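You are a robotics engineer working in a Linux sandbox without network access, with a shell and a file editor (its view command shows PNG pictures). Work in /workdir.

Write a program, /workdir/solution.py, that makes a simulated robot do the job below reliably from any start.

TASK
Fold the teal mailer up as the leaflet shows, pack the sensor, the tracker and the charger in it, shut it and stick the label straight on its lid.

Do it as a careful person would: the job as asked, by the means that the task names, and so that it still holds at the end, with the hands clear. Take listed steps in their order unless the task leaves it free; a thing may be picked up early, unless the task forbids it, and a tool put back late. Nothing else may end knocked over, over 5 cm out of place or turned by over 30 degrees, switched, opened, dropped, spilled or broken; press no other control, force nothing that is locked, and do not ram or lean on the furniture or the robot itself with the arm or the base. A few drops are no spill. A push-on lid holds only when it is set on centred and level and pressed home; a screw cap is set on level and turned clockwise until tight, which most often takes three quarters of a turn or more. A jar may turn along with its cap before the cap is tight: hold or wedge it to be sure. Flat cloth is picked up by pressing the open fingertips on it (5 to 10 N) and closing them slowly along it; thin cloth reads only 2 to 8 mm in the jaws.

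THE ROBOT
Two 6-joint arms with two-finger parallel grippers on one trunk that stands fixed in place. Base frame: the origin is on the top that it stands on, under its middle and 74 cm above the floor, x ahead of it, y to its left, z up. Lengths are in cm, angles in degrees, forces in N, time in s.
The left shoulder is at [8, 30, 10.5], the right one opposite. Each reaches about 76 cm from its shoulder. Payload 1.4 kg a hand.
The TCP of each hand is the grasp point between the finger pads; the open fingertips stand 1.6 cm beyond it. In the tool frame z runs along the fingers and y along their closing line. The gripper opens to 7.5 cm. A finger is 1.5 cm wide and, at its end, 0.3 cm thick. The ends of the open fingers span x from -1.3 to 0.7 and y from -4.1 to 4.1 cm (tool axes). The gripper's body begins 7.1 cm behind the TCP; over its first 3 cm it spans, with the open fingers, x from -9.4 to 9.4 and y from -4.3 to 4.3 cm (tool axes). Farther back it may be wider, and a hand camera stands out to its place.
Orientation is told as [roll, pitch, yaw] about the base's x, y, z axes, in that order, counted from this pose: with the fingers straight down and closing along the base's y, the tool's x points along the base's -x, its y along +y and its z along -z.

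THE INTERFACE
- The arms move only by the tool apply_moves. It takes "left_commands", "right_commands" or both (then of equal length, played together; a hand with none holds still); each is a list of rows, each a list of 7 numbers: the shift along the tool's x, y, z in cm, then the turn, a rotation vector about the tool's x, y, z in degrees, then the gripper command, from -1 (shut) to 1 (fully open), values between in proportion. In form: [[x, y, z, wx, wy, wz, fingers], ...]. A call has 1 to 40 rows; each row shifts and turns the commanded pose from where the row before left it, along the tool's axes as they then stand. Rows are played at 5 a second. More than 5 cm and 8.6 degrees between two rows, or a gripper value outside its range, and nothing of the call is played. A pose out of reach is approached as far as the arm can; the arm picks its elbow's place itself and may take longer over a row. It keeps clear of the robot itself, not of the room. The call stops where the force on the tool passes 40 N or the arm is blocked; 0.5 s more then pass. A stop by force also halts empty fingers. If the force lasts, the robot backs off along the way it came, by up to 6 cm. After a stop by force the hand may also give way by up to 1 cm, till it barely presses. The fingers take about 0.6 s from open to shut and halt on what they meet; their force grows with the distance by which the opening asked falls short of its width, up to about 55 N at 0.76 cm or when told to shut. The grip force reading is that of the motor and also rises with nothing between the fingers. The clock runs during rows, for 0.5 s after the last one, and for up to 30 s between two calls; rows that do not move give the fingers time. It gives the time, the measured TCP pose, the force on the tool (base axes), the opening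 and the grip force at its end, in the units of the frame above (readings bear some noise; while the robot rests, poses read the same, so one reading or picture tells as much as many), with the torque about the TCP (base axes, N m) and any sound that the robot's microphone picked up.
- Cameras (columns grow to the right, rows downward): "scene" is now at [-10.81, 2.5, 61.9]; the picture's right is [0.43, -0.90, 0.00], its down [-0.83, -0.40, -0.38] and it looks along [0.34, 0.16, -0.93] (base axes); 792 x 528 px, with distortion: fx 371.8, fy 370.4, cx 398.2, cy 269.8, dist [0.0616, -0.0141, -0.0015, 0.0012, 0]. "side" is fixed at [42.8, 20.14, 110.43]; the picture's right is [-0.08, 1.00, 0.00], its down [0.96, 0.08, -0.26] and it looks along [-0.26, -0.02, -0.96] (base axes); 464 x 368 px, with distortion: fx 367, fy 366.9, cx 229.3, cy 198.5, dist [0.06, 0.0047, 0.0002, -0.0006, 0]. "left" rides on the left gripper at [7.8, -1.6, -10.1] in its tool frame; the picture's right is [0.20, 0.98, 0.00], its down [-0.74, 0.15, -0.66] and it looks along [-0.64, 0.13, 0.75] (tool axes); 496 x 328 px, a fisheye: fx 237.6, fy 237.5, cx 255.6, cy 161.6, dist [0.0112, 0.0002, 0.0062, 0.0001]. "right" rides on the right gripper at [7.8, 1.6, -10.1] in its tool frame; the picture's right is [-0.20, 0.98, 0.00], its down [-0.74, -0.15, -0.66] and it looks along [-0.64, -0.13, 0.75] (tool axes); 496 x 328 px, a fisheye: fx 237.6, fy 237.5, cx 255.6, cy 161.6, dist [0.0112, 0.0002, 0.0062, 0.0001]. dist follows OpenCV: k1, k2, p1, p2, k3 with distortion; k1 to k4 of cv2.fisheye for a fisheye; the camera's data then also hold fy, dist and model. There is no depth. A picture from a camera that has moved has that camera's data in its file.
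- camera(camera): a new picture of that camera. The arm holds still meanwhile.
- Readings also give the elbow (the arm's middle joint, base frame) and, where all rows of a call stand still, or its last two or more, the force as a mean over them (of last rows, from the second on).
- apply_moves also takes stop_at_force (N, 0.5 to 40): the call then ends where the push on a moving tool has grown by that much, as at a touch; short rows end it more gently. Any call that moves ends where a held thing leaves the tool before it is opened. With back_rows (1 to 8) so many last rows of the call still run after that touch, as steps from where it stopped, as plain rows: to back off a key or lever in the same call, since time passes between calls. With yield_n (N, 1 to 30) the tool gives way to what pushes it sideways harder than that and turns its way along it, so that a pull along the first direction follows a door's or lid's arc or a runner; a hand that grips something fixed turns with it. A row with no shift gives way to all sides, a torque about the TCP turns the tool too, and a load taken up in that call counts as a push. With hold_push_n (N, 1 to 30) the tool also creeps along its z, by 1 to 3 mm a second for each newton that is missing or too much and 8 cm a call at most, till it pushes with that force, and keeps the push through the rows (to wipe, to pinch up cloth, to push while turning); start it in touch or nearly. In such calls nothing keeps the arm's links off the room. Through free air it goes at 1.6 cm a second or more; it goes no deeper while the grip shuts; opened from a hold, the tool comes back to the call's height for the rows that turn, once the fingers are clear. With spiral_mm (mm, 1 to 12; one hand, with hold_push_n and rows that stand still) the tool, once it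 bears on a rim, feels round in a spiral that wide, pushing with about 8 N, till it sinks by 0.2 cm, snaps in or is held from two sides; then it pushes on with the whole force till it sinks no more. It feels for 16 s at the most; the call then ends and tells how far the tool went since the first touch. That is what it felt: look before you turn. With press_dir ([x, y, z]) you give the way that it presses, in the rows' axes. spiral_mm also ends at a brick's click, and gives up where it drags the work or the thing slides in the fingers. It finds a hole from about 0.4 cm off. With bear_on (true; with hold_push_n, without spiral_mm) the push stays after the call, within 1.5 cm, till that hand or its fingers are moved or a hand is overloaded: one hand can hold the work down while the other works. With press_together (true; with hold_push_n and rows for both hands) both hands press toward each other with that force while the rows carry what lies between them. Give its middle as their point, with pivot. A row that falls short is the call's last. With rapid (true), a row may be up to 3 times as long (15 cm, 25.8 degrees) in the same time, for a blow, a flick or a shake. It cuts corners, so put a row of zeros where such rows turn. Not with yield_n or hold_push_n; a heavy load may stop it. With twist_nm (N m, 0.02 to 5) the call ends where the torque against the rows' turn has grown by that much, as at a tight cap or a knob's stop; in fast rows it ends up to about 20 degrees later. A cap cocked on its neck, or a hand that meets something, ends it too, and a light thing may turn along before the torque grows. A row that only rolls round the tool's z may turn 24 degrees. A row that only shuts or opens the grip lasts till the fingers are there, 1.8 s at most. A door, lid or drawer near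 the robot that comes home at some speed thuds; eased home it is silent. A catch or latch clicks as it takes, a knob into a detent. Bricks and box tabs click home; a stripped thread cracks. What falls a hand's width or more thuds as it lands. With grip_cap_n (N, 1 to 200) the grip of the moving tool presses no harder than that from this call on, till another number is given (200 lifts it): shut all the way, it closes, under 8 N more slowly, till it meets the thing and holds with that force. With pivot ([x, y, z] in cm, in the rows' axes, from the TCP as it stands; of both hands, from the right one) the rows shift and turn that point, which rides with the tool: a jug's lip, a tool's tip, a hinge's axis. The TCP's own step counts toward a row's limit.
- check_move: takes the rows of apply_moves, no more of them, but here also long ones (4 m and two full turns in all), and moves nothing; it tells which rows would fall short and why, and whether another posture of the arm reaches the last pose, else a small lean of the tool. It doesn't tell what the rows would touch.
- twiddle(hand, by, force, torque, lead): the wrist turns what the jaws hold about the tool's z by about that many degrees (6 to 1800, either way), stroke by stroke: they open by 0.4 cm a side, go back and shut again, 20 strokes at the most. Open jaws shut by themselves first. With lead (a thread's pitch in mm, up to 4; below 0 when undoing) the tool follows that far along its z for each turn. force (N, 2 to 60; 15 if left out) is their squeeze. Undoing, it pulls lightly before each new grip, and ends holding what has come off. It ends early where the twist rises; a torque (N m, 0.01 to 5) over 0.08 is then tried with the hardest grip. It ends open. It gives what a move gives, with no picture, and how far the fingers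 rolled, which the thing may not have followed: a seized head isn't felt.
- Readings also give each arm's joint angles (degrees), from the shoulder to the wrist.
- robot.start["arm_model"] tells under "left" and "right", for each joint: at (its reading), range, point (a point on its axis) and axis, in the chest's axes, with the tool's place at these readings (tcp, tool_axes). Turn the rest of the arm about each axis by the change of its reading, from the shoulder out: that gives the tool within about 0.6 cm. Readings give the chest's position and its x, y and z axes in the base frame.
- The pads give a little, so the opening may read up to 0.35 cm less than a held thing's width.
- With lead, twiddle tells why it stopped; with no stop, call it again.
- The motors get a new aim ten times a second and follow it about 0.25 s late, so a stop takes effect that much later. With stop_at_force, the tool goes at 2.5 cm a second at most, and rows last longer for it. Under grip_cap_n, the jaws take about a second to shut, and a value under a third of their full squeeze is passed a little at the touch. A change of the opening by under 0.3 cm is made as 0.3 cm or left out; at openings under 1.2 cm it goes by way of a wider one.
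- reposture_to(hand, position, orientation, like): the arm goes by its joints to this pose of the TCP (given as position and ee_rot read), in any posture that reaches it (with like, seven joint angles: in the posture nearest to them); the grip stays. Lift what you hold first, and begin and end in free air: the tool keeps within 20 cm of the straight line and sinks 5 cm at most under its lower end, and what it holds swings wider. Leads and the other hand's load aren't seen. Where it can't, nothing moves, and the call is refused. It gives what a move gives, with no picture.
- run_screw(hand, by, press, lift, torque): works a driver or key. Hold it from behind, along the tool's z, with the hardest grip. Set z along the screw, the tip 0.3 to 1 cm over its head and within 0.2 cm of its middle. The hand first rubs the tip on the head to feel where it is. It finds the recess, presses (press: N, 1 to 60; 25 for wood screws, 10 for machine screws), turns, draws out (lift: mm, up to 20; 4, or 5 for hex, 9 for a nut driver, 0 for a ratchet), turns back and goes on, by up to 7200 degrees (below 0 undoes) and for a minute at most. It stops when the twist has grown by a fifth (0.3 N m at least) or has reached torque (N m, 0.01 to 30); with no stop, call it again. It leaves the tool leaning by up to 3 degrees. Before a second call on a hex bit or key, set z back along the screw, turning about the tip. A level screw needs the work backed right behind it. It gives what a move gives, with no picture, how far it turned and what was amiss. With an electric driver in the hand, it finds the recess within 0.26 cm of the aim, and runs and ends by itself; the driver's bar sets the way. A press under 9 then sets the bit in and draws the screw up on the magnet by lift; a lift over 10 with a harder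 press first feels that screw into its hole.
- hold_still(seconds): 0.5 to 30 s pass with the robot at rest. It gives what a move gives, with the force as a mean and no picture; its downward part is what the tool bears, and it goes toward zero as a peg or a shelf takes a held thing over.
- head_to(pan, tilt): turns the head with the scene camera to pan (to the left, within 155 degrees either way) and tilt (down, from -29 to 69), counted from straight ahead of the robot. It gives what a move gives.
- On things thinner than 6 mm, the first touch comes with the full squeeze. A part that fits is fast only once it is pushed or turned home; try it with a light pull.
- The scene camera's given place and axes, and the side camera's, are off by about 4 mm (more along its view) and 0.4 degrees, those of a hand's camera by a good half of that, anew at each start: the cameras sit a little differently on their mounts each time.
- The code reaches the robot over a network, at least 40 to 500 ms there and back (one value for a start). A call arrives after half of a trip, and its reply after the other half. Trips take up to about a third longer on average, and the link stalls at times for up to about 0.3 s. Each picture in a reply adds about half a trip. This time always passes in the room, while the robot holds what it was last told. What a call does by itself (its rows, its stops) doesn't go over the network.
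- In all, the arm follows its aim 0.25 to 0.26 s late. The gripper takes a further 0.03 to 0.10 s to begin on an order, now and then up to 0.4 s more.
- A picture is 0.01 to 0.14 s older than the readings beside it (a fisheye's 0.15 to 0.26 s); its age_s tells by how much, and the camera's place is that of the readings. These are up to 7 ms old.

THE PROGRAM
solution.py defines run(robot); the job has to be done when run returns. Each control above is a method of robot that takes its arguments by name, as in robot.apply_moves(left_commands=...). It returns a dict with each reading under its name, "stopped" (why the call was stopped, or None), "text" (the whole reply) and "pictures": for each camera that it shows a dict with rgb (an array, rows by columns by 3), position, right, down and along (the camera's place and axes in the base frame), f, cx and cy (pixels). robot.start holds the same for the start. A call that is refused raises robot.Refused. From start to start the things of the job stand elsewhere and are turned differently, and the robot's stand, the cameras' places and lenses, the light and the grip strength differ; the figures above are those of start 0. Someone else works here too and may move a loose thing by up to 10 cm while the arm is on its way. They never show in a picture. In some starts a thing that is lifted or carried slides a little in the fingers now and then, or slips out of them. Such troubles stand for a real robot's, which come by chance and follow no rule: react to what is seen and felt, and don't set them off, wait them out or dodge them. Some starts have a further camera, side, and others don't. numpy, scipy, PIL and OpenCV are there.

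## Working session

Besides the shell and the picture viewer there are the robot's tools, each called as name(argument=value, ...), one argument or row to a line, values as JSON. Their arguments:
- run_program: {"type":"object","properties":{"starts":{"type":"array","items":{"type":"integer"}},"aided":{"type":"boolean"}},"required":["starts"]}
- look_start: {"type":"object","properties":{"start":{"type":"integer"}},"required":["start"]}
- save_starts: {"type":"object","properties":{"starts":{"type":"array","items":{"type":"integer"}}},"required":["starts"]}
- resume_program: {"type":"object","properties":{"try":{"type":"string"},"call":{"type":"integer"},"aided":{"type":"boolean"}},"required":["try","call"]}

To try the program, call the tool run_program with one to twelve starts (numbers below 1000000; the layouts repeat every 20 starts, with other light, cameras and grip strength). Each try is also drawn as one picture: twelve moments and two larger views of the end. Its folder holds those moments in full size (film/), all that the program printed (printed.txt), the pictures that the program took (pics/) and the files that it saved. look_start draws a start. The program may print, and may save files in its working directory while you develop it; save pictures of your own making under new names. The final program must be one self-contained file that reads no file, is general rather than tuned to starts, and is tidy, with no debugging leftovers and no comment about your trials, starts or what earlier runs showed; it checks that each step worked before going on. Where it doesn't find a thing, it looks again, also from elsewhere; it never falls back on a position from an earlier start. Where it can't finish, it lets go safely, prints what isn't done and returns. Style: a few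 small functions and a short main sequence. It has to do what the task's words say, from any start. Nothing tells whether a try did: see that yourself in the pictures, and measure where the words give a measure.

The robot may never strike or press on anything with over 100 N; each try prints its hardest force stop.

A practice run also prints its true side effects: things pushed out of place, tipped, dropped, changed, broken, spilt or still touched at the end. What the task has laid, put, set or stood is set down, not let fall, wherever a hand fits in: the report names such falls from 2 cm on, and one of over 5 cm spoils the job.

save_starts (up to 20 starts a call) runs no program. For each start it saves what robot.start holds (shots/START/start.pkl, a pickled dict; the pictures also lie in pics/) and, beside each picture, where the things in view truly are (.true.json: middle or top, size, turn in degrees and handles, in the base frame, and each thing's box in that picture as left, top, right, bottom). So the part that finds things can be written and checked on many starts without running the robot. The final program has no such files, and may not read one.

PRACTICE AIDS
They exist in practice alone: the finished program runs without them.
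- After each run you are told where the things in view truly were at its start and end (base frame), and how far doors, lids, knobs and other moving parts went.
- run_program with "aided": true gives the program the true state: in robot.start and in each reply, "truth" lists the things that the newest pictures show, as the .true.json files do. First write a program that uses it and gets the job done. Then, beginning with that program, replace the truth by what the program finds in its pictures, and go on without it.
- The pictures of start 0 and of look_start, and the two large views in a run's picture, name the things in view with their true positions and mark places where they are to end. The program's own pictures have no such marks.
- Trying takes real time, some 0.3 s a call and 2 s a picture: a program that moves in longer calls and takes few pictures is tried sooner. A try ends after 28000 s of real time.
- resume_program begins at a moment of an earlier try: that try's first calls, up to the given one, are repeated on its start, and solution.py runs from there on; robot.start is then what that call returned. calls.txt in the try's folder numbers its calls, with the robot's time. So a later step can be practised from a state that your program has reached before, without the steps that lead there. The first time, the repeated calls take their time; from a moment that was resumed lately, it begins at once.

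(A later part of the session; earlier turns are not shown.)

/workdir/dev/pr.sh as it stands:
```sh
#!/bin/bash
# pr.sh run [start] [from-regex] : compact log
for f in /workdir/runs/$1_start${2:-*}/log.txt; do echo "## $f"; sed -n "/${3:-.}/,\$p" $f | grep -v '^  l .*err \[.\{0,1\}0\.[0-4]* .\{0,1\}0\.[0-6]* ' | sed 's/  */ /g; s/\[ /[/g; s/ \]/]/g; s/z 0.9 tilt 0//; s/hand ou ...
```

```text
truly, at the start (base frame, cm): teal mailer middle [21.4, 17.8, 0.2], turned 63.0 degrees; sensor middle [22.4, -6.0, 0.9], turned 99.0 degrees; teal mailer inside top [21.0, 17.9, 0.3], turned 63.0 degrees; tracker middle [24.0, -15.1, 0.9], turned 115.0 degrees; charger middle [7.7, -10.0, 0.9], turned 86.0 degrees; label middle [8.6, 51.9, 7.5], turned 65.0 degrees; teal mailer right front ear middle [34.5, 24.6, 0.2], turned to -0.0 degrees (shut 90.0, open 0.0); teal mailer right inner wall middle [30.4, 35.5, 0.2], turned to 0.0 degrees (shut 90.0, open 0.0); teal mailer right wall top middle [28.8, 32.5, 0.2], turned to 0.0 degrees (shut 90.0, open 0.0); teal mailer right outer wall middle [27.2, 29.4, 0.2], turned to -0.0 degrees (shut 90.0, open 0.0); teal mailer front wall middle [29.2, 13.8, 0.2], turned to 0.0 degrees (shut 90.0, open 0.0); teal mailer right back ear middle [19.1, 32.4, 0.2], turned to 0.0 degrees (shut 90.0, open 0.0); teal mailer back wall middle [13.5, 21.7, 0.2], turned to -0.0 degrees (shut 90.0, open 0.0); teal mailer right lid wing middle [10.8, 35.5, 0.2], turned to 0.0 degrees (shut 90.0, open 0.0); teal mailer left front ear middle [23.7, 3.2, 0.2], turned to -0.0 degrees (shut 90.0, open 0.0); teal mailer left outer wall middle [15.5, 6.2, 0.2], turned to -0.0 degrees (shut 90.0, open 0.0)
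truly, at the end (base frame, cm): teal mailer middle [26.2, -5.6, 0.2], turned 35.0 degrees; sensor middle [29.6, -2.6, 1.2], turned 125.0 degrees; teal mailer inside top [26.0, -5.3, 0.3], turned 35.0 degrees; tracker middle [24.9, -5.7, 1.2], turned 125.0 degrees; label middle [27.3, -4.2, 6.4], turned -143.0 degrees; teal mailer left front ear middle [20.3, -13.7, 3.2], turned to 89.6 degrees (shut 90.0, open 0.0); teal mailer front wall middle [29.5, -10.3, 3.3], turned to 89.3 degrees (shut 90.0, open 0.0); teal mailer tuck flap middle [29.3, -10.0, 3.2], turned to 88.2 degrees (shut 90.0, open 0.0); teal mailer left wall top middle [18.4, -11.2, 6.5], turned to 88.3 degrees (shut 90.0, open 0.0); teal mailer left lid wing middle [19.0, -10.6, 3.9], turned to 89.1 degrees (shut 90.0, open 0.0); teal mailer left outer wall middle [18.2, -11.4, 3.3], turned to 89.6 degrees (shut 90.0, open 0.0); teal mailer left inner wall middle [18.7, -10.9, 3.4], turned to 91.1 degrees (shut 90.0, open 0.0); teal mailer lid middle [26.2, -5.6, 6.2], turned to 91.3 degrees (shut 90.0, open 0.0); teal mailer left back ear middle [16.6, -8.6, 3.1], turned to 89.5 degrees (shut 90.0, open 0.0); teal mailer right front ear middle [35.8, -2.7, 3.2], turned to 89.5 degrees (shut 90.0, open 0.0); teal mailer right back ear middle [32.1, 2.4, 3.1], turned to 89.5 degrees (shut 90.0, open 0.0)
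truly, parts that move: teal mailer right front ear turns from 90 (shut) to 0 (open) degrees: -0 at the start, -73.8 to 157.5 on the way, 89.5 at the end; teal mailer right inner wall turns from 90 (shut) to 0 (open) degrees: 0 at the start, 0 to 96.9 on the way, 92.6 at the end; teal mailer right wall top turns from 90 (shut) to 0 (open) degrees: 0 at the start, -0.4 to 99 on the way, 86.7 at the end; teal mailer right outer wall turns from 90 (shut) to 0 (open) degrees: -0 at the start, -8 to 90.5 on the way, 89.6 at the end; teal mailer front wall turns from 90 (shut) to 0 (open) degrees: 0 at the start, 0 to 159.7 on the way, 89.3 at the end; teal mailer right back ear turns from 90 (shut) to 0 (open) degrees: 0 at the start, -76.6 to 156.3 on the way, 89.5 at the end; teal mailer back wall turns from 90 (shut) to 0 (open) degrees: -0 at the start, -0.2 to 160.5 on the way, 91.1 at the end; teal mailer right lid wing turns from 90 (shut) to 0 (open) degrees: 0 at the start, -1.5 to 153.4 on the way, 91.5 at the end

start 3: the program ran to its end; ended at 1131 s after 498 calls; force stops 0; side effects: none; picture: runs/049_start3/film.png
truly, at the start (base frame, cm): teal mailer middle [23.0, 18.9, 0.2], turned 84.0 degrees; sensor middle [24.0, -12.9, 0.9], turned 67.0 degrees; teal mailer inside top [22.6, 19.0, 0.3], turned 84.0 degrees; tracker middle [11.5, -12.6, 0.9], turned 77.0 degrees; charger middle [2.4, -13.5, 0.9], turned 102.0 degrees; label middle [4.3, 49.1, 7.5], turned 64.0 degrees; teal mailer right front ear middle [32.9, 30.0, 0.2], turned to -0.0 degrees (shut 90.0, open 0.0); teal mailer front wall middle [31.7, 18.0, 0.2], turned to 0.0 degrees (shut 90.0, open 0.0); teal mailer right outer wall middle [24.4, 31.8, 0.2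], turned to -0.0 degrees (shut 90.0, open 0.0); teal mailer right wall top middle [24.7, 35.3, 0.2], turned to 0.0 degrees (shut 90.0, open 0.0); teal mailer right inner wall middle [25.1, 38.7, 0.2], turned to 0.0 degrees (shut 90.0, open 0.0); teal mailer right back ear middle [15.6, 31.7, 0.2], turned to 0.0 degrees (shut 90.0, open 0.0); teal mailer left front ear middle [30.4, 6.1, 0.2], turned to -0.0 degrees (shut 90.0, open 0.0); teal mailer back wall middle [14.3, 19.8, 0.2], turned to -0.0 degrees (shut 90.0, open 0.0); teal mailer left outer wall middle [21.7, 6.0, 0.2], turned to -0.0 degrees (shut 90.0, open 0.0); teal mailer left wall top middle [21.3, 2.5, 0.2], turned to 0.0 degrees (shut 90.0, open 0.0)
truly, at the end (base frame, cm): teal mailer middle [26.1, -6.0, 0.2], turned 34.0 degrees; sensor middle [29.8, -2.8, 1.2], turned 123.0 degrees; teal mailer inside top [25.9, -5.7, 0.3], turned 34.0 degrees; charger middle [21.0, -9.2, 1.2], turned 122.0 degrees; label middle [27.1, -4.7, 6.4], turned -150.0 degrees; teal mailer front wall middle [29.3, -10.7, 3.3], turned to 89.4 degrees (shut 90.0, open 0.0); teal mailer left front ear middle [20.0, -14.0, 3.2], turned to 89.5 degrees (shut 90.0, open 0.0); teal mailer tuck flap middle [29.1, -10.5, 3.2], turned to 88.2 degrees (shut 90.0, open 0.0); teal mailer left wall top middle [18.2, -11.4, 6.5], turned to 83.5 degrees (shut 90.0, open 0.0); teal mailer left lid wing middle [18.8, -10.8, 3.9], turned to 89.1 degrees (shut 90.0, open 0.0); teal mailer left inner wall middle [18.6, -11.1, 3.4], turned to 95.8 degrees (shut 90.0, open 0.0); teal mailer left outer wall middle [18.0, -11.5, 3.3], turned to 89.6 degrees (shut 90.0, open 0.0); teal mailer lid middle [26.1, -6.0, 6.2], turned to 91.4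 degrees (shut 90.0, open 0.0); teal mailer left back ear middle [16.5, -8.8, 3.1], turned to 89.5 degrees (shut 90.0, open 0.0); teal mailer right front ear middle [35.8, -3.3, 3.2], turned to 89.5 degrees (shut 90.0, open 0.0); teal mailer right wall top middle [34.0, -0.7, 6.5], turned to 88.5 degrees (shut 90.0, open 0.0)
truly, parts that move: teal mailer right front ear turns from 90 (shut) to 0 (open) degrees: -0 at the start, -78.5 to 157.5 on the way, 89.5 at the end; teal mailer front wall turns from 90 (shut) to 0 (open) degrees: 0 at the start, -0.3 to 161.1 on the way, 89.4 at the end; teal mailer right outer wall turns from 90 (shut) to 0 (open) degrees: -0 at the start, -6.2 to 90.5 on the way, 89.6 at the end; teal mailer right wall top turns from 90 (shut) to 0 (open) degrees: 0 at the start, -0.6 to 99.1 on the way, 88.5 at the end; teal mailer right inner wall turns from 90 (shut) to 0 (open) degrees: 0 at the start, 0 to 95.3 on the way, 90.9 at the end; teal mailer right back ear turns from 90 (shut) to 0 (open) degrees: 0 at the start, -76.5 to 156.9 on the way, 89.5 at the end; teal mailer left front ear turns from 90 (shut) to 0 (open) degrees: -0 at the start, -78.5 to 156.4 on the way, 89.5 at the end; teal mailer back wall turns from 90 (shut) to 0 (open) degrees: -0 at the start, -0 to 160.5 on the way, 91 at the end

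start 1: the program ran to its end; ended at 1165 s after 526 calls; force stops 0; side effects: none; picture: runs/049_start1/film.png
truly, at the start (base frame, cm): teal mailer middle [21.6, 13.9, 0.2], turned 114.0 degrees; sensor middle [26.7, -15.4, 0.9], turned 102.0 degrees; teal mailer inside top [21.2, 13.8, 0.3], turned 114.0 degrees; tracker middle [13.2, -17.1, 0.9], turned 92.0 degrees; charger middle [6.2, -15.3, 0.9], turned 102.0 degrees; label middle [9.0, 60.7, 7.5], turned 99.0 degrees; teal mailer right front ear middle [24.6, 28.4, 0.2], turned to -0.0 degrees (shut 90.0, open 0.0); teal mailer front wall middle [29.6, 17.5, 0.2], turned to 0.0 degrees (shut 90.0, open 0.0); teal mailer left front ear middle [34.4, 6.5, 0.2], turned to -0.0 degrees (shut 90.0, open 0.0); teal mailer right outer wall middle [16.3, 25.8, 0.2], turned to -0.0 degrees (shut 90.0, open 0.0); teal mailer right wall top middle [14.9, 29.0, 0.2], turned to 0.0 degrees (shut 90.0, open 0.0); teal mailer right inner wall middle [13.5, 32.1, 0.2], turned to 0.0 degrees (shut 90.0, open 0.0); teal mailer left inner wall middle [29.6, -4.3, 0.2], turned to 0.0 degrees (shut 90.0, open 0.0); teal mailer left outer wall middle [26.8, 2.0, 0.2], turned to -0.0 degrees (shut 90.0, open 0.0); teal mailer left wall top middle [28.3, -1.1, 0.2], turned to 0.0 degrees (shut 90.0, open 0.0); teal mailer right back ear middle [8.8, 21.4, 0.2], turned to 0.0 degrees (shut 90.0, open 0.0)
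truly, at the end (base frame, cm): teal mailer middle [26.3, -5.9, 0.2], turned 36.0 degrees; sensor middle [29.7, -2.7, 1.2], turned 127.0 degrees; teal mailer inside top [26.1, -5.6, 0.3], turned 36.0 degrees; label middle [27.7, -4.7, 6.4], turned -143.0 degrees; teal mailer left front ear middle [20.5, -14.1, 3.2], turned to 89.5 degrees (shut 90.0, open 0.0); teal mailer front wall middle [29.6, -10.5, 3.3], turned to 89.4 degrees (shut 90.0, open 0.0); teal mailer tuck flap middle [29.5, -10.3, 3.2], turned to 88.2 degrees (shut 90.0, open 0.0); teal mailer left wall top middle [18.6, -11.5, 6.5], turned to 88.0 degrees (shut 90.0, open 0.0); teal mailer left lid wing middle [19.2, -10.9, 3.9], turned to 89.1 degrees (shut 90.0, open 0.0); teal mailer left outer wall middle [18.3, -11.7, 3.3], turned to 89.6 degrees (shut 90.0, open 0.0); teal mailer left inner wall middle [18.9, -11.3, 3.4], turned to 91.4 degrees (shut 90.0, open 0.0); teal mailer lid middle [26.3, -5.9, 6.2], turned to 91.4 degrees (shut 90.0, open 0.0); teal mailer left back ear middle [16.8, -9.0, 3.1], turned to 89.5 degrees (shut 90.0, open 0.0); teal mailer right front ear middle [35.9, -2.9, 3.2], turned to 89.5 degrees (shut 90.0, open 0.0); teal mailer right back ear middle [32.2, 2.2, 3.1], turned to 89.5 degrees (shut 90.0, open 0.0); teal mailer right wall top middle [34.0, -0.3, 6.5], turned to 86.2 degrees (shut 90.0, open 0.0)
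truly, parts that move: teal mailer right front ear turns from 90 (shut) to 0 (open) degrees: -0 at the start, -72.9 to 156.9 on the way, 89.5 at the end; teal mailer front wall turns from 90 (shut) to 0 (open) degrees: 0 at the start, 0 to 159.4 on the way, 89.4 at the end; teal mailer left front ear turns from 90 (shut) to 0 (open) degrees: -0 at the start, -72.9 to 156.5 on the way, 89.5 at the end; teal mailer right outer wall turns from 90 (shut) to 0 (open) degrees: -0 at the start, -7.7 to 90.5 on the way, 89.6 at the end; teal mailer right wall top turns from 90 (shut) to 0 (open) degrees: 0 at the start, -0.3 to 99 on the way, 86.2 at the end; teal mailer right inner wall turns from 90 (shut) to 0 (open) degrees: 0 at the start, 0 to 109.2 on the way, 93.2 at the end; teal mailer left inner wall turns from 90 (shut) to 0 (open) degrees: 0 at the start, 0 to 96.4 on the way, 91.4 at the end; teal mailer left outer wall turns from 90 (shut) to 0 (open) degrees: -0 at the start, -0.1 to 90.5 on the way, 89.6 at the end

start 5: the program ran to its end; ended at 1085 s after 489 calls; force stops 0; side effects: none; picture: runs/049_start5/film.png
truly, at the start (base frame, cm): teal mailer middle [20.9, 21.1, 0.2], turned 89.0 degrees; sensor middle [22.9, -8.3, 0.9], turned 99.0 degrees; teal mailer inside top [20.5, 21.1, 0.3], turned 89.0 degrees; tracker middle [13.7, -9.1, 0.9], turned 117.0 degrees; charger middle [3.3, -13.0, 0.9], turned 123.0 degrees; label middle [5.5, 50.1, 7.5], turned 108.0 degrees; teal mailer right front ear middle [29.7, 33.0, 0.2], turned to -0.0 degrees (shut 90.0, open 0.0); teal mailer front wall middle [29.6, 21.0, 0.2], turned to 0.0 degrees (shut 90.0, open 0.0); teal mailer right outer wall middle [21.0, 34.1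, 0.2], turned to -0.0 degrees (shut 90.0, open 0.0); teal mailer right wall top middle [21.1, 37.6, 0.2], turned to 0.0 degrees (shut 90.0, open 0.0); teal mailer right inner wall middle [21.1, 41.1, 0.2], turned to 0.0 degrees (shut 90.0, open 0.0); teal mailer left front ear middle [29.4, 9.1, 0.2], turned to -0.0 degrees (shut 90.0, open 0.0); teal mailer right back ear middle [12.3, 33.2, 0.2], turned to 0.0 degrees (shut 90.0, open 0.0); teal mailer left outer wall middle [20.7, 8.1, 0.2], turned to -0.0 degrees (shut 90.0, open 0.0); teal mailer back wall middle [12.1, 21.2, 0.2], turned to -0.0 degrees (shut 90.0, open 0.0); teal mailer left wall top middle [20.7, 4.7, 0.2], turned to 0.0 degrees (shut 90.0, open 0.0)
truly, at the end (base frame, cm): teal mailer middle [26.2, -5.8, 0.2], turned 35.0 degrees; sensor middle [30.0, -2.6, 1.2], turned 126.0 degrees; teal mailer inside top [26.0, -5.5, 0.3], turned 35.0 degrees; charger middle [20.9, -8.5, 1.2], turned 125.0 degrees; label middle [27.1, -4.7, 6.4], turned -146.0 degrees; teal mailer front wall middle [29.4, -10.5, 3.3], turned to 89.4 degrees (shut 90.0, open 0.0); teal mailer left front ear middle [20.2, -13.9, 3.2], turned to 89.5 degrees (shut 90.0, open 0.0); teal mailer tuck flap middle [29.3, -10.2, 3.2], turned to 88.2 degrees (shut 90.0, open 0.0); teal mailer left wall top middle [18.4, -11.2, 6.5], turned to 88.4 degrees (shut 90.0, open 0.0); teal mailer left lid wing middle [19.0, -10.7, 3.9], turned to 89.1 degrees (shut 90.0, open 0.0); teal mailer left outer wall middle [18.1, -11.4, 3.3], turned to 89.6 degrees (shut 90.0, open 0.0); teal mailer left inner wall middle [18.7, -11.0, 3.4], turned to 91.0 degrees (shut 90.0, open 0.0); teal mailer lid middle [26.2, -5.8, 6.2], turned to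 91.4 degrees (shut 90.0, open 0.0); teal mailer left back ear middle [16.6, -8.7, 3.1], turned to 89.5 degrees (shut 90.0, open 0.0); teal mailer right front ear middle [35.8, -3.0, 3.2], turned to 89.5 degrees (shut 90.0, open 0.0); teal mailer right back ear middle [32.2, 2.1, 3.1], turned to 89.5 degrees (shut 90.0, open 0.0)
truly, parts that move: teal mailer right front ear turns from 90 (shut) to 0 (open) degrees: -0 at the start, -76.9 to 157.5 on the way, 89.5 at the end; teal mailer front wall turns from 90 (shut) to 0 (open) degrees: 0 at the start, -2.3 to 160.6 on the way, 89.4 at the end; teal mailer right outer wall turns from 90 (shut) to 0 (open) degrees: -0 at the start, -4.4 to 90.5 on the way, 89.6 at the end; teal mailer right wall top turns from 90 (shut) to 0 (open) degrees: 0 at the start, -0.5 to 98.7 on the way, 89.4 at the end; teal mailer right inner wall turns from 90 (shut) to 0 (open) degrees: 0 at the start, 0 to 100.9 on the way, 89.9 at the end; teal mailer left front ear turns from 90 (shut) to 0 (open) degrees: -0 at the start, -76.9 to 157.2 on the way, 89.5 at the end; teal mailer right back ear turns from 90 (shut) to 0 (open) degrees: 0 at the start, -75.9 to 155.9 on the way, 89.5 at the end; teal mailer left outer wall turns from 90 (shut) to 0 (open) degrees: -0 at the start, -0.6 to 90.5 on the way, 89.6 at the end

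start 17: the program ran to its end; ended at 1201 s after 522 calls; force stops 1, the hardest at 40 N; side effects: none; picture: runs/049_start17/film.png
truly, at the start (base frame, cm): teal mailer middle [21.2, 16.1, 0.2], turned 100.0 degrees; sensor middle [28.4, -13.7, 0.9], turned 85.0 degrees; teal mailer inside top [20.8, 16.0, 0.3], turned 100.0 degrees; tracker middle [12.0, -10.0, 0.9], turned 80.0 degrees; charger middle [4.0, -14.8, 0.9], turned 74.0 degrees; label middle [9.1, 49.6, 7.5], turned 72.0 degrees; teal mailer right front ear middle [27.6, 29.4, 0.2], turned to -0.0 degrees (shut 90.0, open 0.0); teal mailer front wall middle [29.8, 17.6, 0.2], turned to 0.0 degrees (shut 90.0, open 0.0); teal mailer right outer wall middle [18.9, 28.9, 0.2], turned to -0.0 degrees (shut 90.0, open 0.0); teal mailer right wall top middle [18.3, 32.3, 0.2], turned to 0.0 degrees (shut 90.0, open 0.0); teal mailer right inner wall middle [17.7, 35.7, 0.2], turned to 0.0 degrees (shut 90.0, open 0.0); teal mailer left front ear middle [31.8, 5.8, 0.2], turned to -0.0 degrees (shut 90.0, open 0.0); teal mailer right back ear middle [10.5, 26.3, 0.2], turned to 0.0 degrees (shut 90.0, open 0.0); teal mailer left inner wall middle [24.7, -3.5, 0.2], turned to 0.0 degrees (shut 90.0, open 0.0); teal mailer left outer wall middle [23.5, 3.3, 0.2], turned to -0.0 degrees (shut 90.0, open 0.0); teal mailer back wall middle [12.5, 14.5, 0.2], turned to -0.0 degrees (shut 90.0, open 0.0)
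truly, at the end (base frame, cm): teal mailer middle [25.7, -5.9, 0.2], turned 34.0 degrees; sensor middle [29.4, -2.2, 1.2], turned 126.0 degrees; teal mailer inside top [25.5, -5.6, 0.3], turned 34.0 degrees; tracker middle [25.0, -5.5, 1.2], turned 124.0 degrees; charger middle [20.7, -8.9, 1.2], turned 123.0 degrees; label middle [26.6, -5.0, 6.4], turned -147.0 degrees; teal mailer front wall middle [28.9, -10.6, 3.3], turned to 89.3 degrees (shut 90.0, open 0.0); teal mailer left front ear middle [19.6, -13.9, 3.2], turned to 89.6 degrees (shut 90.0, open 0.0); teal mailer tuck flap middle [28.7, -10.4, 3.2], turned to 88.3 degrees (shut 90.0, open 0.0); teal mailer left wall top middle [17.8, -11.2, 6.5], turned to 89.6 degrees (shut 90.0, open 0.0); teal mailer left lid wing middle [18.4, -10.7, 3.9], turned to 89.1 degrees (shut 90.0, open 0.0); teal mailer left outer wall middle [17.5, -11.4, 3.3], turned to 89.6 degrees (shut 90.0, open 0.0); teal mailer left inner wall middle [18.1, -11.0, 3.4], turned to 89.7 degrees (shut 90.0, open 0.0); teal mailer lid middle [25.7, -5.9, 6.2], turned to 91.3 degrees (shut 90.0, open 0.0); teal mailer left back ear middle [16.1, -8.7, 3.1], turned to 89.5 degrees (shut 90.0, open 0.0); teal mailer right front ear middle [35.4, -3.2, 3.2], turned to 89.5 degrees (shut 90.0, open 0.0)
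truly, parts that move: teal mailer right front ear turns from 90 (shut) to 0 (open) degrees: -0 at the start, -70.2 to 157.2 on the way, 89.5 at the end; teal mailer front wall turns from 90 (shut) to 0 (open) degrees: 0 at the start, 0 to 158.5 on the way, 89.3 at the end; teal mailer right outer wall turns from 90 (shut) to 0 (open) degrees: -0 at the start, -3.2 to 90.5 on the way, 89.6 at the end; teal mailer right wall top turns from 90 (shut) to 0 (open) degrees: 0 at the start, -1 to 98.7 on the way, 87.9 at the end; teal mailer right inner wall turns from 90 (shut) to 0 (open) degrees: 0 at the start, 0 to 96 on the way, 91.4 at the end; teal mailer left front ear turns from 90 (shut) to 0 (open) degrees: -0 at the start, -70.2 to 157.2 on the way, 89.6 at the end; teal mailer right back ear turns from 90 (shut) to 0 (open) degrees: 0 at the start, -77.2 to 156.4 on the way, 89.5 at the end; teal mailer left inner wall turns from 90 (shut) to 0 (open) degrees: 0 at the start, 0 to 95.9 on the way, 89.7 at the end

start 18: the program ran to its end; ended at 1268 s after 531 calls; force stops 0; side effects: none; picture: runs/049_start18/film.png
truly, at the start (base frame, cm): teal mailer middle [21.7, 17.7, 0.2], turned 119.0 degrees; sensor middle [27.8, -10.9, 0.9], turned 96.0 degrees; teal mailer inside top [21.4, 17.5, 0.3], turned 119.0 degrees; tracker middle [20.3, -13.6, 0.9], turned 99.0 degrees; charger middle [3.3, -13.9, 0.9], turned 69.0 degrees; label middle [19.6, 56.1, 7.5], turned 70.0 degrees; teal mailer front wall middle [29.4, 21.9, 0.2], turned to 0.0 degrees (shut 90.0, open 0.0); teal mailer right front ear middle [23.6, 32.4, 0.2], turned to -0.0 degrees (shut 90.0, open 0.0); teal mailer left front ear middle [35.1, 11.3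, 0.2], turned to -0.0 degrees (shut 90.0, open 0.0); teal mailer right outer wall middle [15.5, 29.1, 0.2], turned to -0.0 degrees (shut 90.0, open 0.0); teal mailer left outer wall middle [28.0, 6.3, 0.2], turned to -0.0 degrees (shut 90.0, open 0.0); teal mailer right wall top middle [13.8, 32.2, 0.2], turned to 0.0 degrees (shut 90.0, open 0.0); teal mailer left wall top middle [29.6, 3.2, 0.2], turned to 0.0 degrees (shut 90.0, open 0.0); teal mailer right inner wall middle [12.2, 35.2, 0.2], turned to 0.0 degrees (shut 90.0, open 0.0); teal mailer left inner wall middle [31.3, 0.2, 0.2], turned to 0.0 degrees (shut 90.0, open 0.0); teal mailer back wall middle [14.0, 13.5, 0.2], turned to -0.0 degrees (shut 90.0, open 0.0)
truly, at the end (base frame, cm): teal mailer middle [25.6, -5.7, 0.2], turned 36.0 degrees; sensor middle [29.0, -2.2, 1.2], turned 127.0 degrees; teal mailer inside top [25.4, -5.3, 0.3], turned 36.0 degrees; charger middle [20.0, -7.9, 1.2], turned 126.0 degrees; label middle [26.3, -4.6, 6.4], turned -145.0 degrees; teal mailer left front ear middle [19.8, -13.9, 3.2], turned to 89.5 degrees (shut 90.0, open 0.0); teal mailer front wall middle [29.0, -10.2, 3.3], turned to 89.3 degrees (shut 90.0, open 0.0); teal mailer tuck flap middle [28.8, -10.0, 3.2], turned to 88.2 degrees (shut 90.0, open 0.0); teal mailer left wall top middle [17.9, -11.3, 6.5], turned to 89.0 degrees (shut 90.0, open 0.0); teal mailer left lid wing middle [18.5, -10.7, 3.9], turned to 89.1 degrees (shut 90.0, open 0.0); teal mailer left outer wall middle [17.7, -11.5, 3.3], turned to 89.6 degrees (shut 90.0, open 0.0); teal mailer left inner wall middle [18.2, -11.1, 3.4], turned to 90.4 degrees (shut 90.0, open 0.0); teal mailer lid middle [25.6, -5.6, 6.2], turned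 to 91.4 degrees (shut 90.0, open 0.0); label feeder middle [15.8, 57.5, 3.8], turned 70.0 degrees; teal mailer left back ear middle [16.1, -8.8, 3.1], turned to 89.5 degrees (shut 90.0, open 0.0); teal mailer right front ear middle [35.2, -2.6, 3.2], turned to 89.5 degrees (shut 90.0, open 0.0)
truly, parts that move: teal mailer front wall turns from 90 (shut) to 0 (open) degrees: 0 at the start, 0 to 155.5 on the way, 89.3 at the end; teal mailer right front ear turns from 90 (shut) to 0 (open) degrees: -0 at the start, -60.1 to 156.3 on the way, 89.5 at the end; teal mailer left front ear turns from 90 (shut) to 0 (open) degrees: -0 at the start, -60.1 to 156.1 on the way, 89.5 at the end; teal mailer right outer wall turns from 90 (shut) to 0 (open) degrees: -0 at the start, -0.7 to 90.5 on the way, 89.6 at the end; teal mailer left outer wall turns from 90 (shut) to 0 (open) degrees: -0 at the start, -0.4 to 90.5 on the way, 89.6 at the end; teal mailer right wall top turns from 90 (shut) to 0 (open) degrees: 0 at the start, -1 to 98.8 on the way, 84.7 at the end; teal mailer left wall top turns from 90 (shut) to 0 (open) degrees: 0 at the start, -1 to 99.2 on the way, 89 at the end; teal mailer right inner wall turns from 90 (shut) to 0 (open) degrees: 0 at the start, 0 to 96.3 on the way, 94.6 at the end

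start 22: the simulator could not run this start; take another

start 24: the program ran to its end; ended at 1203 s after 517 calls; force stops 0; side effects: none; picture: runs/049_start24/film.png
truly, at the start (base frame, cm): teal mailer middle [22.8, 17.2, 0.2], turned 83.0 degrees; sensor middle [26.7, -13.6, 0.9], turned 115.0 degrees; teal mailer inside top [22.4, 17.3, 0.3], turned 83.0 degrees; tracker middle [13.5, -13.5, 0.9], turned 80.0 degrees; charger middle [4.4, -9.0, 0.9], turned 90.0 degrees; label middle [-1.4, 56.8, 7.5], turned 100.0 degrees; teal mailer right front ear middle [32.9, 28.0, 0.2], turned to -0.0 degrees (shut 90.0, open 0.0); teal mailer right outer wall middle [24.4, 30.1, 0.2], turned to -0.0 degrees (shut 90.0, open 0.0); teal mailer front wall middle [31.5, 16.1, 0.2], turned to 0.0 degrees (shut 90.0, open 0.0); teal mailer right wall top middle [24.8, 33.6, 0.2], turned to 0.0 degrees (shut 90.0, open 0.0); teal mailer right inner wall middle [25.3, 37.0, 0.2], turned to 0.0 degrees (shut 90.0, open 0.0); teal mailer right back ear middle [15.7, 30.2, 0.2], turned to 0.0 degrees (shut 90.0, open 0.0); teal mailer left front ear middle [29.9, 4.2, 0.2], turned to -0.0 degrees (shut 90.0, open 0.0); teal mailer back wall middle [14.0, 18.3, 0.2], turned to -0.0 degrees (shut 90.0, open 0.0); teal mailer left outer wall middle [21.1, 4.3, 0.2], turned to -0.0 degrees (shut 90.0, open 0.0); teal mailer right lid wing middle [6.8, 30.4, 0.2], turned to 0.0 degrees (shut 90.0, open 0.0)
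truly, at the end (base frame, cm): teal mailer middle [26.0, -5.7, 0.2], turned 35.0 degrees; sensor middle [29.4, -2.2, 1.2], turned 125.0 degrees; teal mailer inside top [25.7, -5.4, 0.3], turned 35.0 degrees; charger middle [20.6, -8.1, 1.2], turned 123.0 degrees; label middle [26.4, -4.8, 6.4], turned -146.0 degrees; teal mailer front wall middle [29.2, -10.4, 3.3], turned to 89.3 degrees (shut 90.0, open 0.0); teal mailer left front ear middle [20.0, -13.8, 3.2], turned to 89.5 degrees (shut 90.0, open 0.0); teal mailer tuck flap middle [29.1, -10.2, 3.2], turned to 88.3 degrees (shut 90.0, open 0.0); teal mailer left wall top middle [18.2, -11.2, 6.5], turned to 86.9 degrees (shut 90.0, open 0.0); teal mailer left lid wing middle [18.7, -10.7, 3.9], turned to 89.2 degrees (shut 90.0, open 0.0); teal mailer left inner wall middle [18.5, -11.0, 3.4], turned to 92.4 degrees (shut 90.0, open 0.0); teal mailer left outer wall middle [17.9, -11.4, 3.3], turned to 89.6 degrees (shut 90.0, open 0.0); teal mailer lid middle [25.9, -5.7, 6.2], turned to 91.3 degrees (shut 90.0, open 0.0); teal mailer left back ear middle [16.4, -8.7, 3.1], turned to 89.5 degrees (shut 90.0, open 0.0); teal mailer right front ear middle [35.6, -2.9, 3.2], turned to 89.5 degrees (shut 90.0, open 0.0); teal mailer right back ear middle [32.0, 2.2, 3.1], turned to 89.5 degrees (shut 90.0, open 0.0)
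truly, parts that move: teal mailer right front ear turns from 90 (shut) to 0 (open) degrees: -0 at the start, -76.4 to 156.6 on the way, 89.5 at the end; teal mailer right outer wall turns from 90 (shut) to 0 (open) degrees: -0 at the start, -2.2 to 90.5 on the way, 89.6 at the end; teal mailer front wall turns from 90 (shut) to 0 (open) degrees: 0 at the start, 0 to 160.5 on the way, 89.3 at the end; teal mailer right wall top turns from 90 (shut) to 0 (open) degrees: 0 at the start, -1 to 99 on the way, 87.6 at the end; teal mailer right inner wall turns from 90 (shut) to 0 (open) degrees: 0 at the start, 0 to 110.9 on the way, 91.8 at the end; teal mailer right back ear turns from 90 (shut) to 0 (open) degrees: 0 at the start, -76 to 156.8 on the way, 89.5 at the end; teal mailer left front ear turns from 90 (shut) to 0 (open) degrees: -0 at the start, -76.4 to 156.5 on the way, 89.5 at the end; teal mailer back wall turns from 90 (shut) to 0 (open) degrees: -0 at the start, -0 to 160.3 on the way, 91.1 at the end

start 27: the program ran to its end; ended at 1316 s after 537 calls; force stops 0; side effects: none; picture: runs/049_start27/film.png
truly, at the start (base frame, cm): teal mailer middle [17.1, 16.6, 0.2], turned 87.0 degrees; sensor middle [26.5, -7.6, 0.9], turned 92.0 degrees; teal mailer inside top [16.7, 16.6, 0.3], turned 87.0 degrees; tracker middle [15.0, -15.1, 0.9], turned 79.0 degrees; charger middle [0.7, -12.3, 0.9], turned 131.0 degrees; label middle [10.2, 59.8, 7.5], turned 126.0 degrees; teal mailer right front ear middle [26.5, 28.0, 0.2], turned to -0.0 degrees (shut 90.0, open 0.0); teal mailer front wall middle [25.9, 16.0, 0.2], turned to 0.0 degrees (shut 90.0, open 0.0); teal mailer right outer wall middle [17.9, 29.5, 0.2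], turned to -0.0 degrees (shut 90.0, open 0.0); teal mailer right wall top middle [18.1, 33.0, 0.2], turned to 0.0 degrees (shut 90.0, open 0.0); teal mailer right inner wall middle [18.3, 36.4, 0.2], turned to 0.0 degrees (shut 90.0, open 0.0); teal mailer left front ear middle [25.1, 4.1, 0.2], turned to -0.0 degrees (shut 90.0, open 0.0); teal mailer right back ear middle [9.2, 29.0, 0.2], turned to 0.0 degrees (shut 90.0, open 0.0); teal mailer back wall middle [8.3, 17.1, 0.2], turned to -0.0 degrees (shut 90.0, open 0.0); teal mailer left outer wall middle [16.4, 3.6, 0.2], turned to -0.0 degrees (shut 90.0, open 0.0); teal mailer left inner wall middle [16.0, -3.3, 0.2], turned to 0.0 degrees (shut 90.0, open 0.0)
truly, at the end (base frame, cm): teal mailer middle [25.9, -5.6, 0.2], turned 36.0 degrees; sensor middle [29.9, -2.0, 1.2], turned -53.0 degrees; teal mailer inside top [25.6, -5.2, 0.3], turned 36.0 degrees; charger middle [20.9, -8.1, 1.2], turned 125.0 degrees; label middle [26.8, -4.4, 6.4], turned -146.0 degrees; teal mailer left front ear middle [20.0, -13.7, 3.2], turned to 89.5 degrees (shut 90.0, open 0.0); teal mailer front wall middle [29.2, -10.2, 3.3], turned to 89.4 degrees (shut 90.0, open 0.0); teal mailer tuck flap middle [29.0, -9.9, 3.2], turned to 88.2 degrees (shut 90.0, open 0.0); teal mailer left wall top middle [18.1, -11.1, 6.5], turned to 87.0 degrees (shut 90.0, open 0.0); teal mailer left lid wing middle [18.7, -10.6, 3.9], turned to 89.1 degrees (shut 90.0, open 0.0); teal mailer left outer wall middle [17.9, -11.3, 3.3], turned to 89.6 degrees (shut 90.0, open 0.0); teal mailer left inner wall middle [18.5, -10.9, 3.4], turned to 92.4 degrees (shut 90.0, open 0.0); teal mailer lid middle [25.9, -5.5, 6.2], turned to 91.4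 degrees (shut 90.0, open 0.0); teal mailer left back ear middle [16.4, -8.6, 3.1], turned to 89.5 degrees (shut 90.0, open 0.0); teal mailer right front ear middle [35.5, -2.6, 3.2], turned to 89.6 degrees (shut 90.0, open 0.0); teal mailer right back ear middle [31.8, 2.5, 3.1], turned to 89.5 degrees (shut 90.0, open 0.0)
truly, parts that move: teal mailer right front ear turns from 90 (shut) to 0 (open) degrees: -0 at the start, -74.1 to 156.4 on the way, 89.6 at the end; teal mailer front wall turns from 90 (shut) to 0 (open) degrees: 0 at the start, -0.1 to 159.8 on the way, 89.4 at the end; teal mailer right outer wall turns from 90 (shut) to 0 (open) degrees: -0 at the start, -0.6 to 90.5 on the way, 89.6 at the end; teal mailer right wall top turns from 90 (shut) to 0 (open) degrees: 0 at the start, -1 to 98.3 on the way, 81.2 at the end; teal mailer right inner wall turns from 90 (shut) to 0 (open) degrees: 0 at the start, 0 to 109.3 on the way, 98.1 at the end; teal mailer left front ear turns from 90 (shut) to 0 (open) degrees: -0 at the start, -74.1 to 156.4 on the way, 89.5 at the end; teal mailer right back ear turns from 90 (shut) to 0 (open) degrees: 0 at the start, -74.5 to 157.4 on the way, 89.5 at the end; teal mailer back wall turns from 90 (shut) to 0 (open) degrees: -0 at the start, -0 to 159.9 on the way, 91 at the end
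```

```bash
cd /workdir; cp solution.py dev/old/sol049.py; grep -E 'AGAIN|STUCK|ALL DONE|CRASH|Starting|REFUSED' runs/049_start*/log.txt | cut -c1-200; ls runs/049_start22; tail -5 runs/049_start22/log.txt | cut -c1-300
```

```text
runs/049_start1/log.txt:  AGAIN 2 the tracker lies in the way
runs/049_start1/log.txt:  AGAIN 2 the charger lies in the way
runs/049_start1/log.txt:  AGAIN 2 the mailer could not be put in place
runs/049_start1/log.txt:ALL DONE
runs/049_start11/log.txt:  AGAIN 2 the tracker lies in the way
runs/049_start11/log.txt:  AGAIN 2 the charger lies in the way
runs/049_start11/log.txt:  AGAIN 3 the charger lies in the way
runs/049_start11/log.txt:ALL DONE
runs/049_start16/log.txt:  AGAIN 2 the charger lies in the way
runs/049_start16/log.txt:ALL DONE
runs/049_start17/log.txt:  AGAIN 2 the charger lies in the way
runs/049_start17/log.txt:Starting this step again: the arm was held up (stopped in row 10 (right hand): the force on the tool passed its limit at 40 N (the readings are from after the stop); the comma
runs/049_start17/log.txt:  AGAIN 2 a side wall has not locked
runs/049_start17/log.txt:ALL DONE
runs/049_start18/log.txt:  AGAIN 2 the charger lies in the way
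runs/049_start18/log.txt:  AGAIN 2 the mailer could not be put in place
runs/049_start18/log.txt:  REFUSED the controller broke the call off; the robot may have moved [('left', [[0.42, 0.49, -0.01, 0.51, 2.09, -3.45, -0.79], [0.39, 0.51, -0.0, 0.51, 2.09, -3.45, -0.79], [
runs/049_start18/log.txt:  REFUSED the controller broke the call off; the robot may have moved [('left', [[1.47, 1.05, -0.36, -0.5, 3.52, -3.71, -0.79], [1.42, 1.15, -0.26, -0.5, 3.52, -3.71, -0.79], 
runs/049_start18/log.txt:  REFUSED the controller broke the call off; the robot may have moved [('right', [[-0.43, 0.88, 0.39, -1.63, 0.17, -4.33, -0.2], [-0.49, 0.83, 0.42, -1.63, 0.17, -4.33, -0.2],
runs/049_start18/log.txt:ALL DONE
runs/049_start19/log.txt:  AGAIN 2 the charger lies in the way
runs/049_start19/log.txt:  AGAIN 2 the blank would not slide to the table's edge
runs/049_start19/log.txt:Starting this step again: the arm was held up (stopped in row 10 (left hand): the force on the tool passed its limit at 40 N (the readings are from after the stop); the comman
runs/049_start19/log.txt:  AGAIN 2 a side wall has not locked
runs/049_start19/log.txt:Starting this step again: the arm was held up (stopped in row 6 (right hand): the force on the tool passed its limit at 40 N (the readings are from after the stop); the comman
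runs/049_start19/log.txt:  AGAIN 2 a side wall has not locked
runs/049_start19/log.txt:Starting this step again: the arm was held up (stopped in row 4 (right hand): the force on the tool passed its limit at 40 N (the readings are from after the stop); the comman
runs/049_start19/log.txt:  AGAIN 3 a side wall has not locked
runs/049_start19/log.txt:ALL DONE
runs/049_start22/log.txt:  AGAIN 2 the tracker lies in the way
runs/049_start22/log.txt:  AGAIN 2 the charger lies in the way
runs/049_start22/log.txt:  AGAIN 2 the blank would not slide to the table's edge
runs/049_start24/log.txt:  AGAIN 2 the charger lies in the way
runs/049_start24/log.txt:  AGAIN 3 the charger lies in the way
runs/049_start24/log.txt:ALL DONE
runs/049_start27/log.txt:  AGAIN 2 the charger lies in the way
runs/049_start27/log.txt:  AGAIN 2 the blank would not slide to the table's edge
runs/049_start27/log.txt:  AGAIN 2 the front wall does not stand
runs/049_start27/log.txt:ALL DONE
runs/049_start3/log.txt:  AGAIN 2 the charger lies in the way
runs/049_start3/log.txt:ALL DONE
runs/049_start5/log.txt:  AGAIN 2 the charger lies in the way
runs/049_start5/log.txt:ALL DONE
runs/049_start9/log.txt:  AGAIN 2 the charger lies in the way
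runs/049_start9/log.txt:  AGAIN 2 the blank would not slide to the table's edge
runs/049_start9/log.txt:ALL DONE
ck_1_0.mark
ck_1_0.pkl
ck_1_1.mark
ck_1_1.pkl
ck_1_2.mark
ck_1_2.pkl
ck_1_3.mark
ck_1_3.pkl
ck_2_1.mark
ck_2_1.pkl
ck_2_2.mark
ck_2_2.pkl
ck_3_1.mark
ck_3_1.pkl
ck_3_2.mark
ck_3_2.pkl
ck_4_1.mark
ck_4_1.pkl
ck_4_2.mark
ck_4_2.pkl
ck_5_1.mark
ck_5_1.pkl
ck_5_2.mark
ck_5_2.pkl
ck_5_3.mark
ck_5_3.pkl
ck_6_1.mark
ck_6_1.pkl
ck_6_2.mark
ck_6_2.pkl
ck_6_3.mark
ck_6_3.pkl
ck_7_1.mark
ck_7_1.pkl
fit_0016.jpg
fit_0033.jpg
fit_0045.jpg
fit_0063.jpg
fit_0074.jpg
fit_0090.jpg
fit_0095.jpg
fit_0099.jpg
fit_0102.jpg
fit_0106.jpg
fit_0109.jpg
fit_0126.jpg
fit_0129.jpg
fit_0138.jpg
fit_0141.jpg
fit_0161.jpg
fit_0165.jpg
fit_0173.jpg
fit_0175.jpg
fit_0195.jpg
fit_0198.jpg
fit_0218.jpg
fit_0221.jpg
fit_0253.jpg
fit_0257.jpg
fit_0290.jpg
fit_0293.jpg
fit_0304.jpg
fit_0306.jpg
fit_0311.jpg
fit_0321.jpg
fit_0324.jpg
fit_0334.jpg
fit_0336.jpg
fit_0342.jpg
fit_0353.jpg
fit_0356.jpg
fit_0366.jpg
fit_0373.jpg
fit_0383.jpg
fit_0394.jpg
fit_0404.jpg
fit_0418.jpg
fit_0427.jpg
fit_0439.jpg
fit_0448.jpg
fit_0452.jpg
fit_0470.jpg
fit_0484.jpg
log.pkl
log.txt
pics
printed.txt
solution.py
trace.pkl
25 -15 0
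    479 1112.9 l aim [2.6 0.2 8. ] is [2.7 0.4 7.9] rot 1 F [-4. -1.  2.] w 0.02
  H 484 [ 1.4 -0.6 -0.2  5.2] 0.4 true [-2.1 -0.1 -1.3] -2 36
    489 1141.9 l aim [2.7 0.6 7.4] is [3.  0.4 6.9] rot 1 F [-1. -1.  3.] w 0.02
    489 1141.9 r aim [-2.  -0.   6.4] is [-2.   0.6  6.6] rot 1 F [-3. -1. 12.] w 2.99
```

View /workdir/runs/049_start11/film.png

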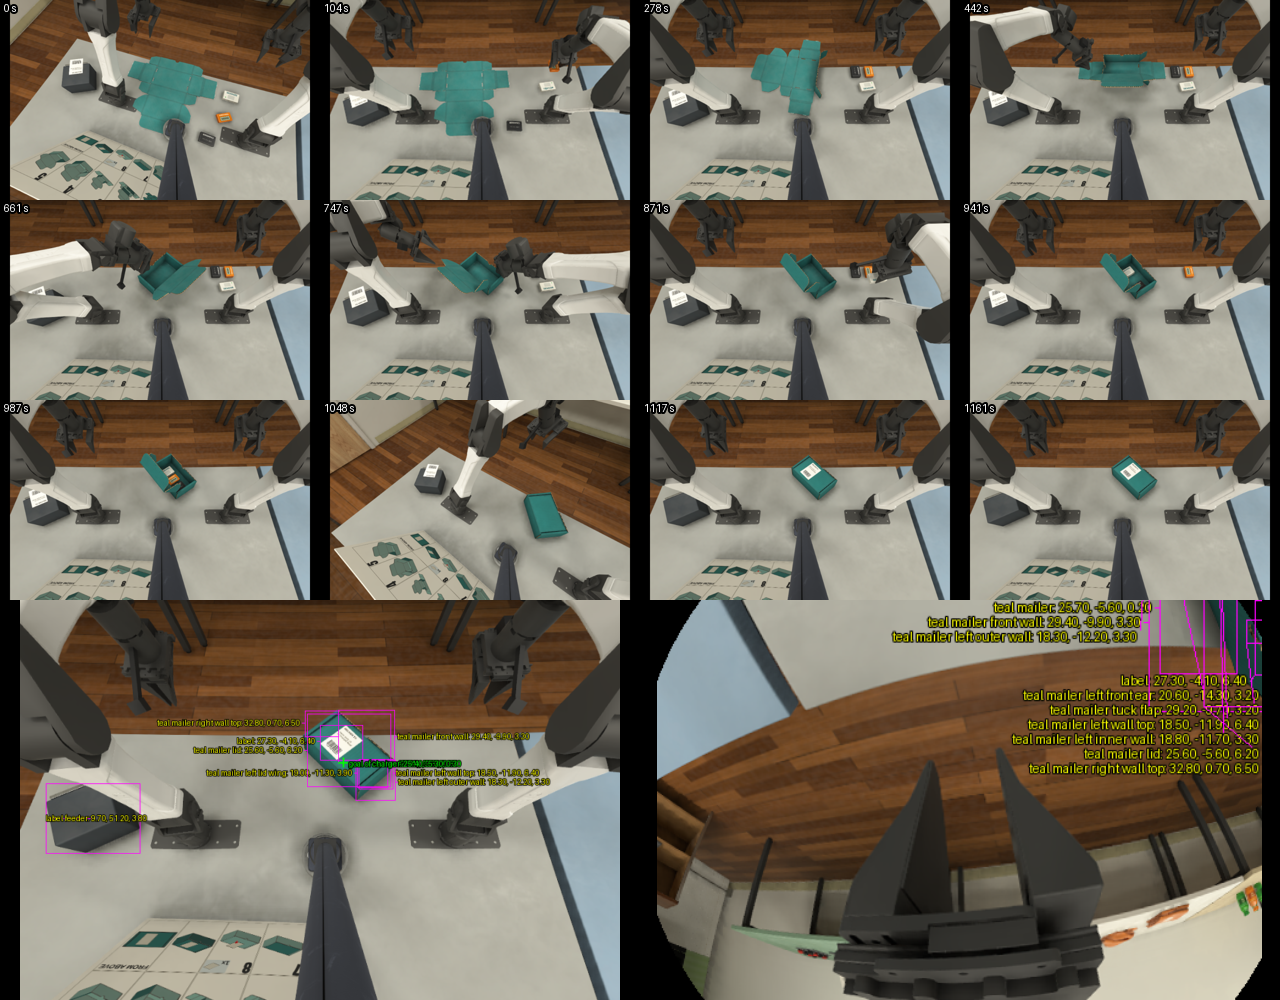

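```bash
cd /workdir; for s in 11 9 16 19 3 1 5 17 18 22 24 27; do echo -n "$s: "; for f in $(ls -t runs/049_start$s/fit_*.jpg runs/049_start$s/ck_9_0.pkl 2>/dev/null| head -7 | tac); do echo -n "$(basename $f | sed 's/fit_0//;s/.jpg//') $(date -r $f +%H:%M:%S) | "; done; echo; done; W=200 dev/pr.sh 049 18 '== 7.1' | cut -c1-200
```

```text
11: 449 10:59:33 | 454 11:00:05 | 472 11:01:45 | 487 11:03:08 | 498 11:04:32 | 519 11:05:57 | ck_9_0.pkl 11:06:01 | 
9: 437 11:00:20 | 442 11:00:49 | 460 11:02:35 | 475 11:04:05 | 488 11:05:35 | 509 11:07:05 | ck_9_0.pkl 11:07:10 | 
16: 418 11:00:12 | 422 11:00:42 | 440 11:02:32 | 452 11:03:52 | 467 11:05:31 | 488 11:06:57 | ck_9_0.pkl 11:07:02 | 
19: 467 11:05:57 | 472 11:06:28 | 490 11:08:29 | 503 11:10:03 | 516 11:11:37 | 537 11:13:14 | ck_9_0.pkl 11:13:20 | 
3: 427 10:58:20 | 431 10:58:47 | 449 11:00:26 | 464 11:01:46 | 475 11:03:01 | 496 11:04:21 | ck_9_0.pkl 11:04:27 | 
1: 452 10:59:15 | 457 10:59:44 | 475 11:01:26 | 489 11:02:53 | 502 11:04:18 | 524 11:05:48 | ck_9_0.pkl 11:05:52 | 
5: 419 10:57:48 | 423 10:58:17 | 441 10:59:52 | 454 11:01:17 | 466 11:02:37 | 487 11:04:06 | ck_9_0.pkl 11:04:11 | 
17: 448 11:00:05 | 456 11:00:41 | 474 11:02:22 | 487 11:03:36 | 499 11:05:03 | 520 11:06:29 | ck_9_0.pkl 11:06:34 | 
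18: 447 11:02:06 | 453 11:02:38 | 471 11:04:24 | 484 11:05:46 | 504 11:48:25 | 529 12:13:05 | ck_9_0.pkl 12:13:07 | 
22: 418 10:57:18 | 427 10:58:09 | 439 10:58:54 | 448 10:59:44 | 452 11:00:09 | 470 11:01:55 | 484 11:03:10 | 
24: 444 11:00:24 | 449 11:00:54 | 467 11:02:33 | 481 11:03:48 | 494 11:05:11 | 515 11:06:34 | ck_9_0.pkl 11:06:39 | 
27: 464 11:02:24 | 470 11:02:56 | 488 11:04:45 | 503 11:06:25 | 514 11:07:54 | 535 11:09:33 | ck_9_0.pkl 11:09:38 | 
## /workdir/runs/049_start18/log.txt
== 7.1 the lid does not stay shut call 472 t 1136.8 cpu 99
 F 475 label scene [19.7 56.2 159.7] err [0.1 0.1 -0.3] z 7.5 tilt 0 
20 -30 0
 479 1156.6 l aim [2.6 0.5 7.9] is [2.5 0.4 8.] rot 0 F [-5. -3. 2.] w 0.03
 H 484 [1.3 -0.9 -0.1 4.5] 0.5 true [-2.2 -0.8 -1.5] 0 36
 490 1188.0 l aim [2.9 0.9 7.5] is [2.9 1.1 7.4] rot 0 F [1. 1. 3.] w 0.03
 490 1188.0 r aim [-2. 0. 6.4] is [-2.2 0.5 6.3] rot 2 F [-2. 0. 13.] w 2.99
 REFUSED the controller broke the call off; the robot may have moved [('left', [[0.42, 0.49, -0.01, 0.51, 2.09, -3.45, -0.79], [0.39, 0.51, -0.0, 0.51, 2.09, -3.45, -0.79], [-0.06, 2.45, -0.82, -1.85,
 REFUSED the controller broke the call off; the robot may have moved [('left', [[1.47, 1.05, -0.36, -0.5, 3.52, -3.71, -0.79], [1.42, 1.15, -0.26, -0.5, 3.52, -3.71, -0.79], [3.08, 1.65, 0.15, -0.3, 5
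 F 505 label scene [26.2 -4.7 123.6] err [-0.1 -0.1 -1.4] z 6.4 tilt 2 
== 8.1 the label is not on the lid call 506 t 1215.9 cpu 105
 F 507 label scene [26.2 -4.7 123.1] err [-0.1 -0.1 -1.9] z 6.4 tilt 2 
 REFUSED the controller broke the call off; the robot may have moved [('right', [[-0.43, 0.88, 0.39, -1.63, 0.17, -4.33, -0.2], [-0.49, 0.83, 0.42, -1.63, 0.17, -4.33, -0.2], [-0.89, 0.98, 0.11, -1.03
 513 1229.3 r aim [0. 0. 6.4] is [0. -0.4 6.2] rot 1 F [1. 0. 12.] w 2.99
 515 1233.2 r aim [1.2 0. 6.4] is [1.3 -0.4 6.1] rot 1 F [-1. 0. 11.] w 2.99
 517 1237.2 r aim [2.4 0. 6.4] is [2.4 -0.5 6.1] rot 1 F [-1. 0. 10.] w 2.99
 519 1241.1 r aim [3.6 -0. 6.4] is [3.6 -0.5 6.] rot 1 F [-0. -1. 10.] w 2.99
 521 1245.7 r aim [-1.2 -0. 6.4] is [-1. -0.4 6.2] rot 1 F [-1. -1. 11.] w 2.99
 523 1249.9 r aim [-2.4 -0. 6.4] is [-2.1 -0.3 6.3] rot 1 F [-0. 0. 11.] w 2.99
 525 1253.7 r aim [-3.6 0. 6.4] is [-3.4 -0.3 6.3] rot 1 F [1. -1. 11.] w 2.99
 F 530 label scene [26.2 -4.7 123.8] err [-0.1 -0.1 -1.2] z 6.4 tilt 2 
== 9.0 stick_label call 531 t 1267.4 cpu 108
ALL DONE
```

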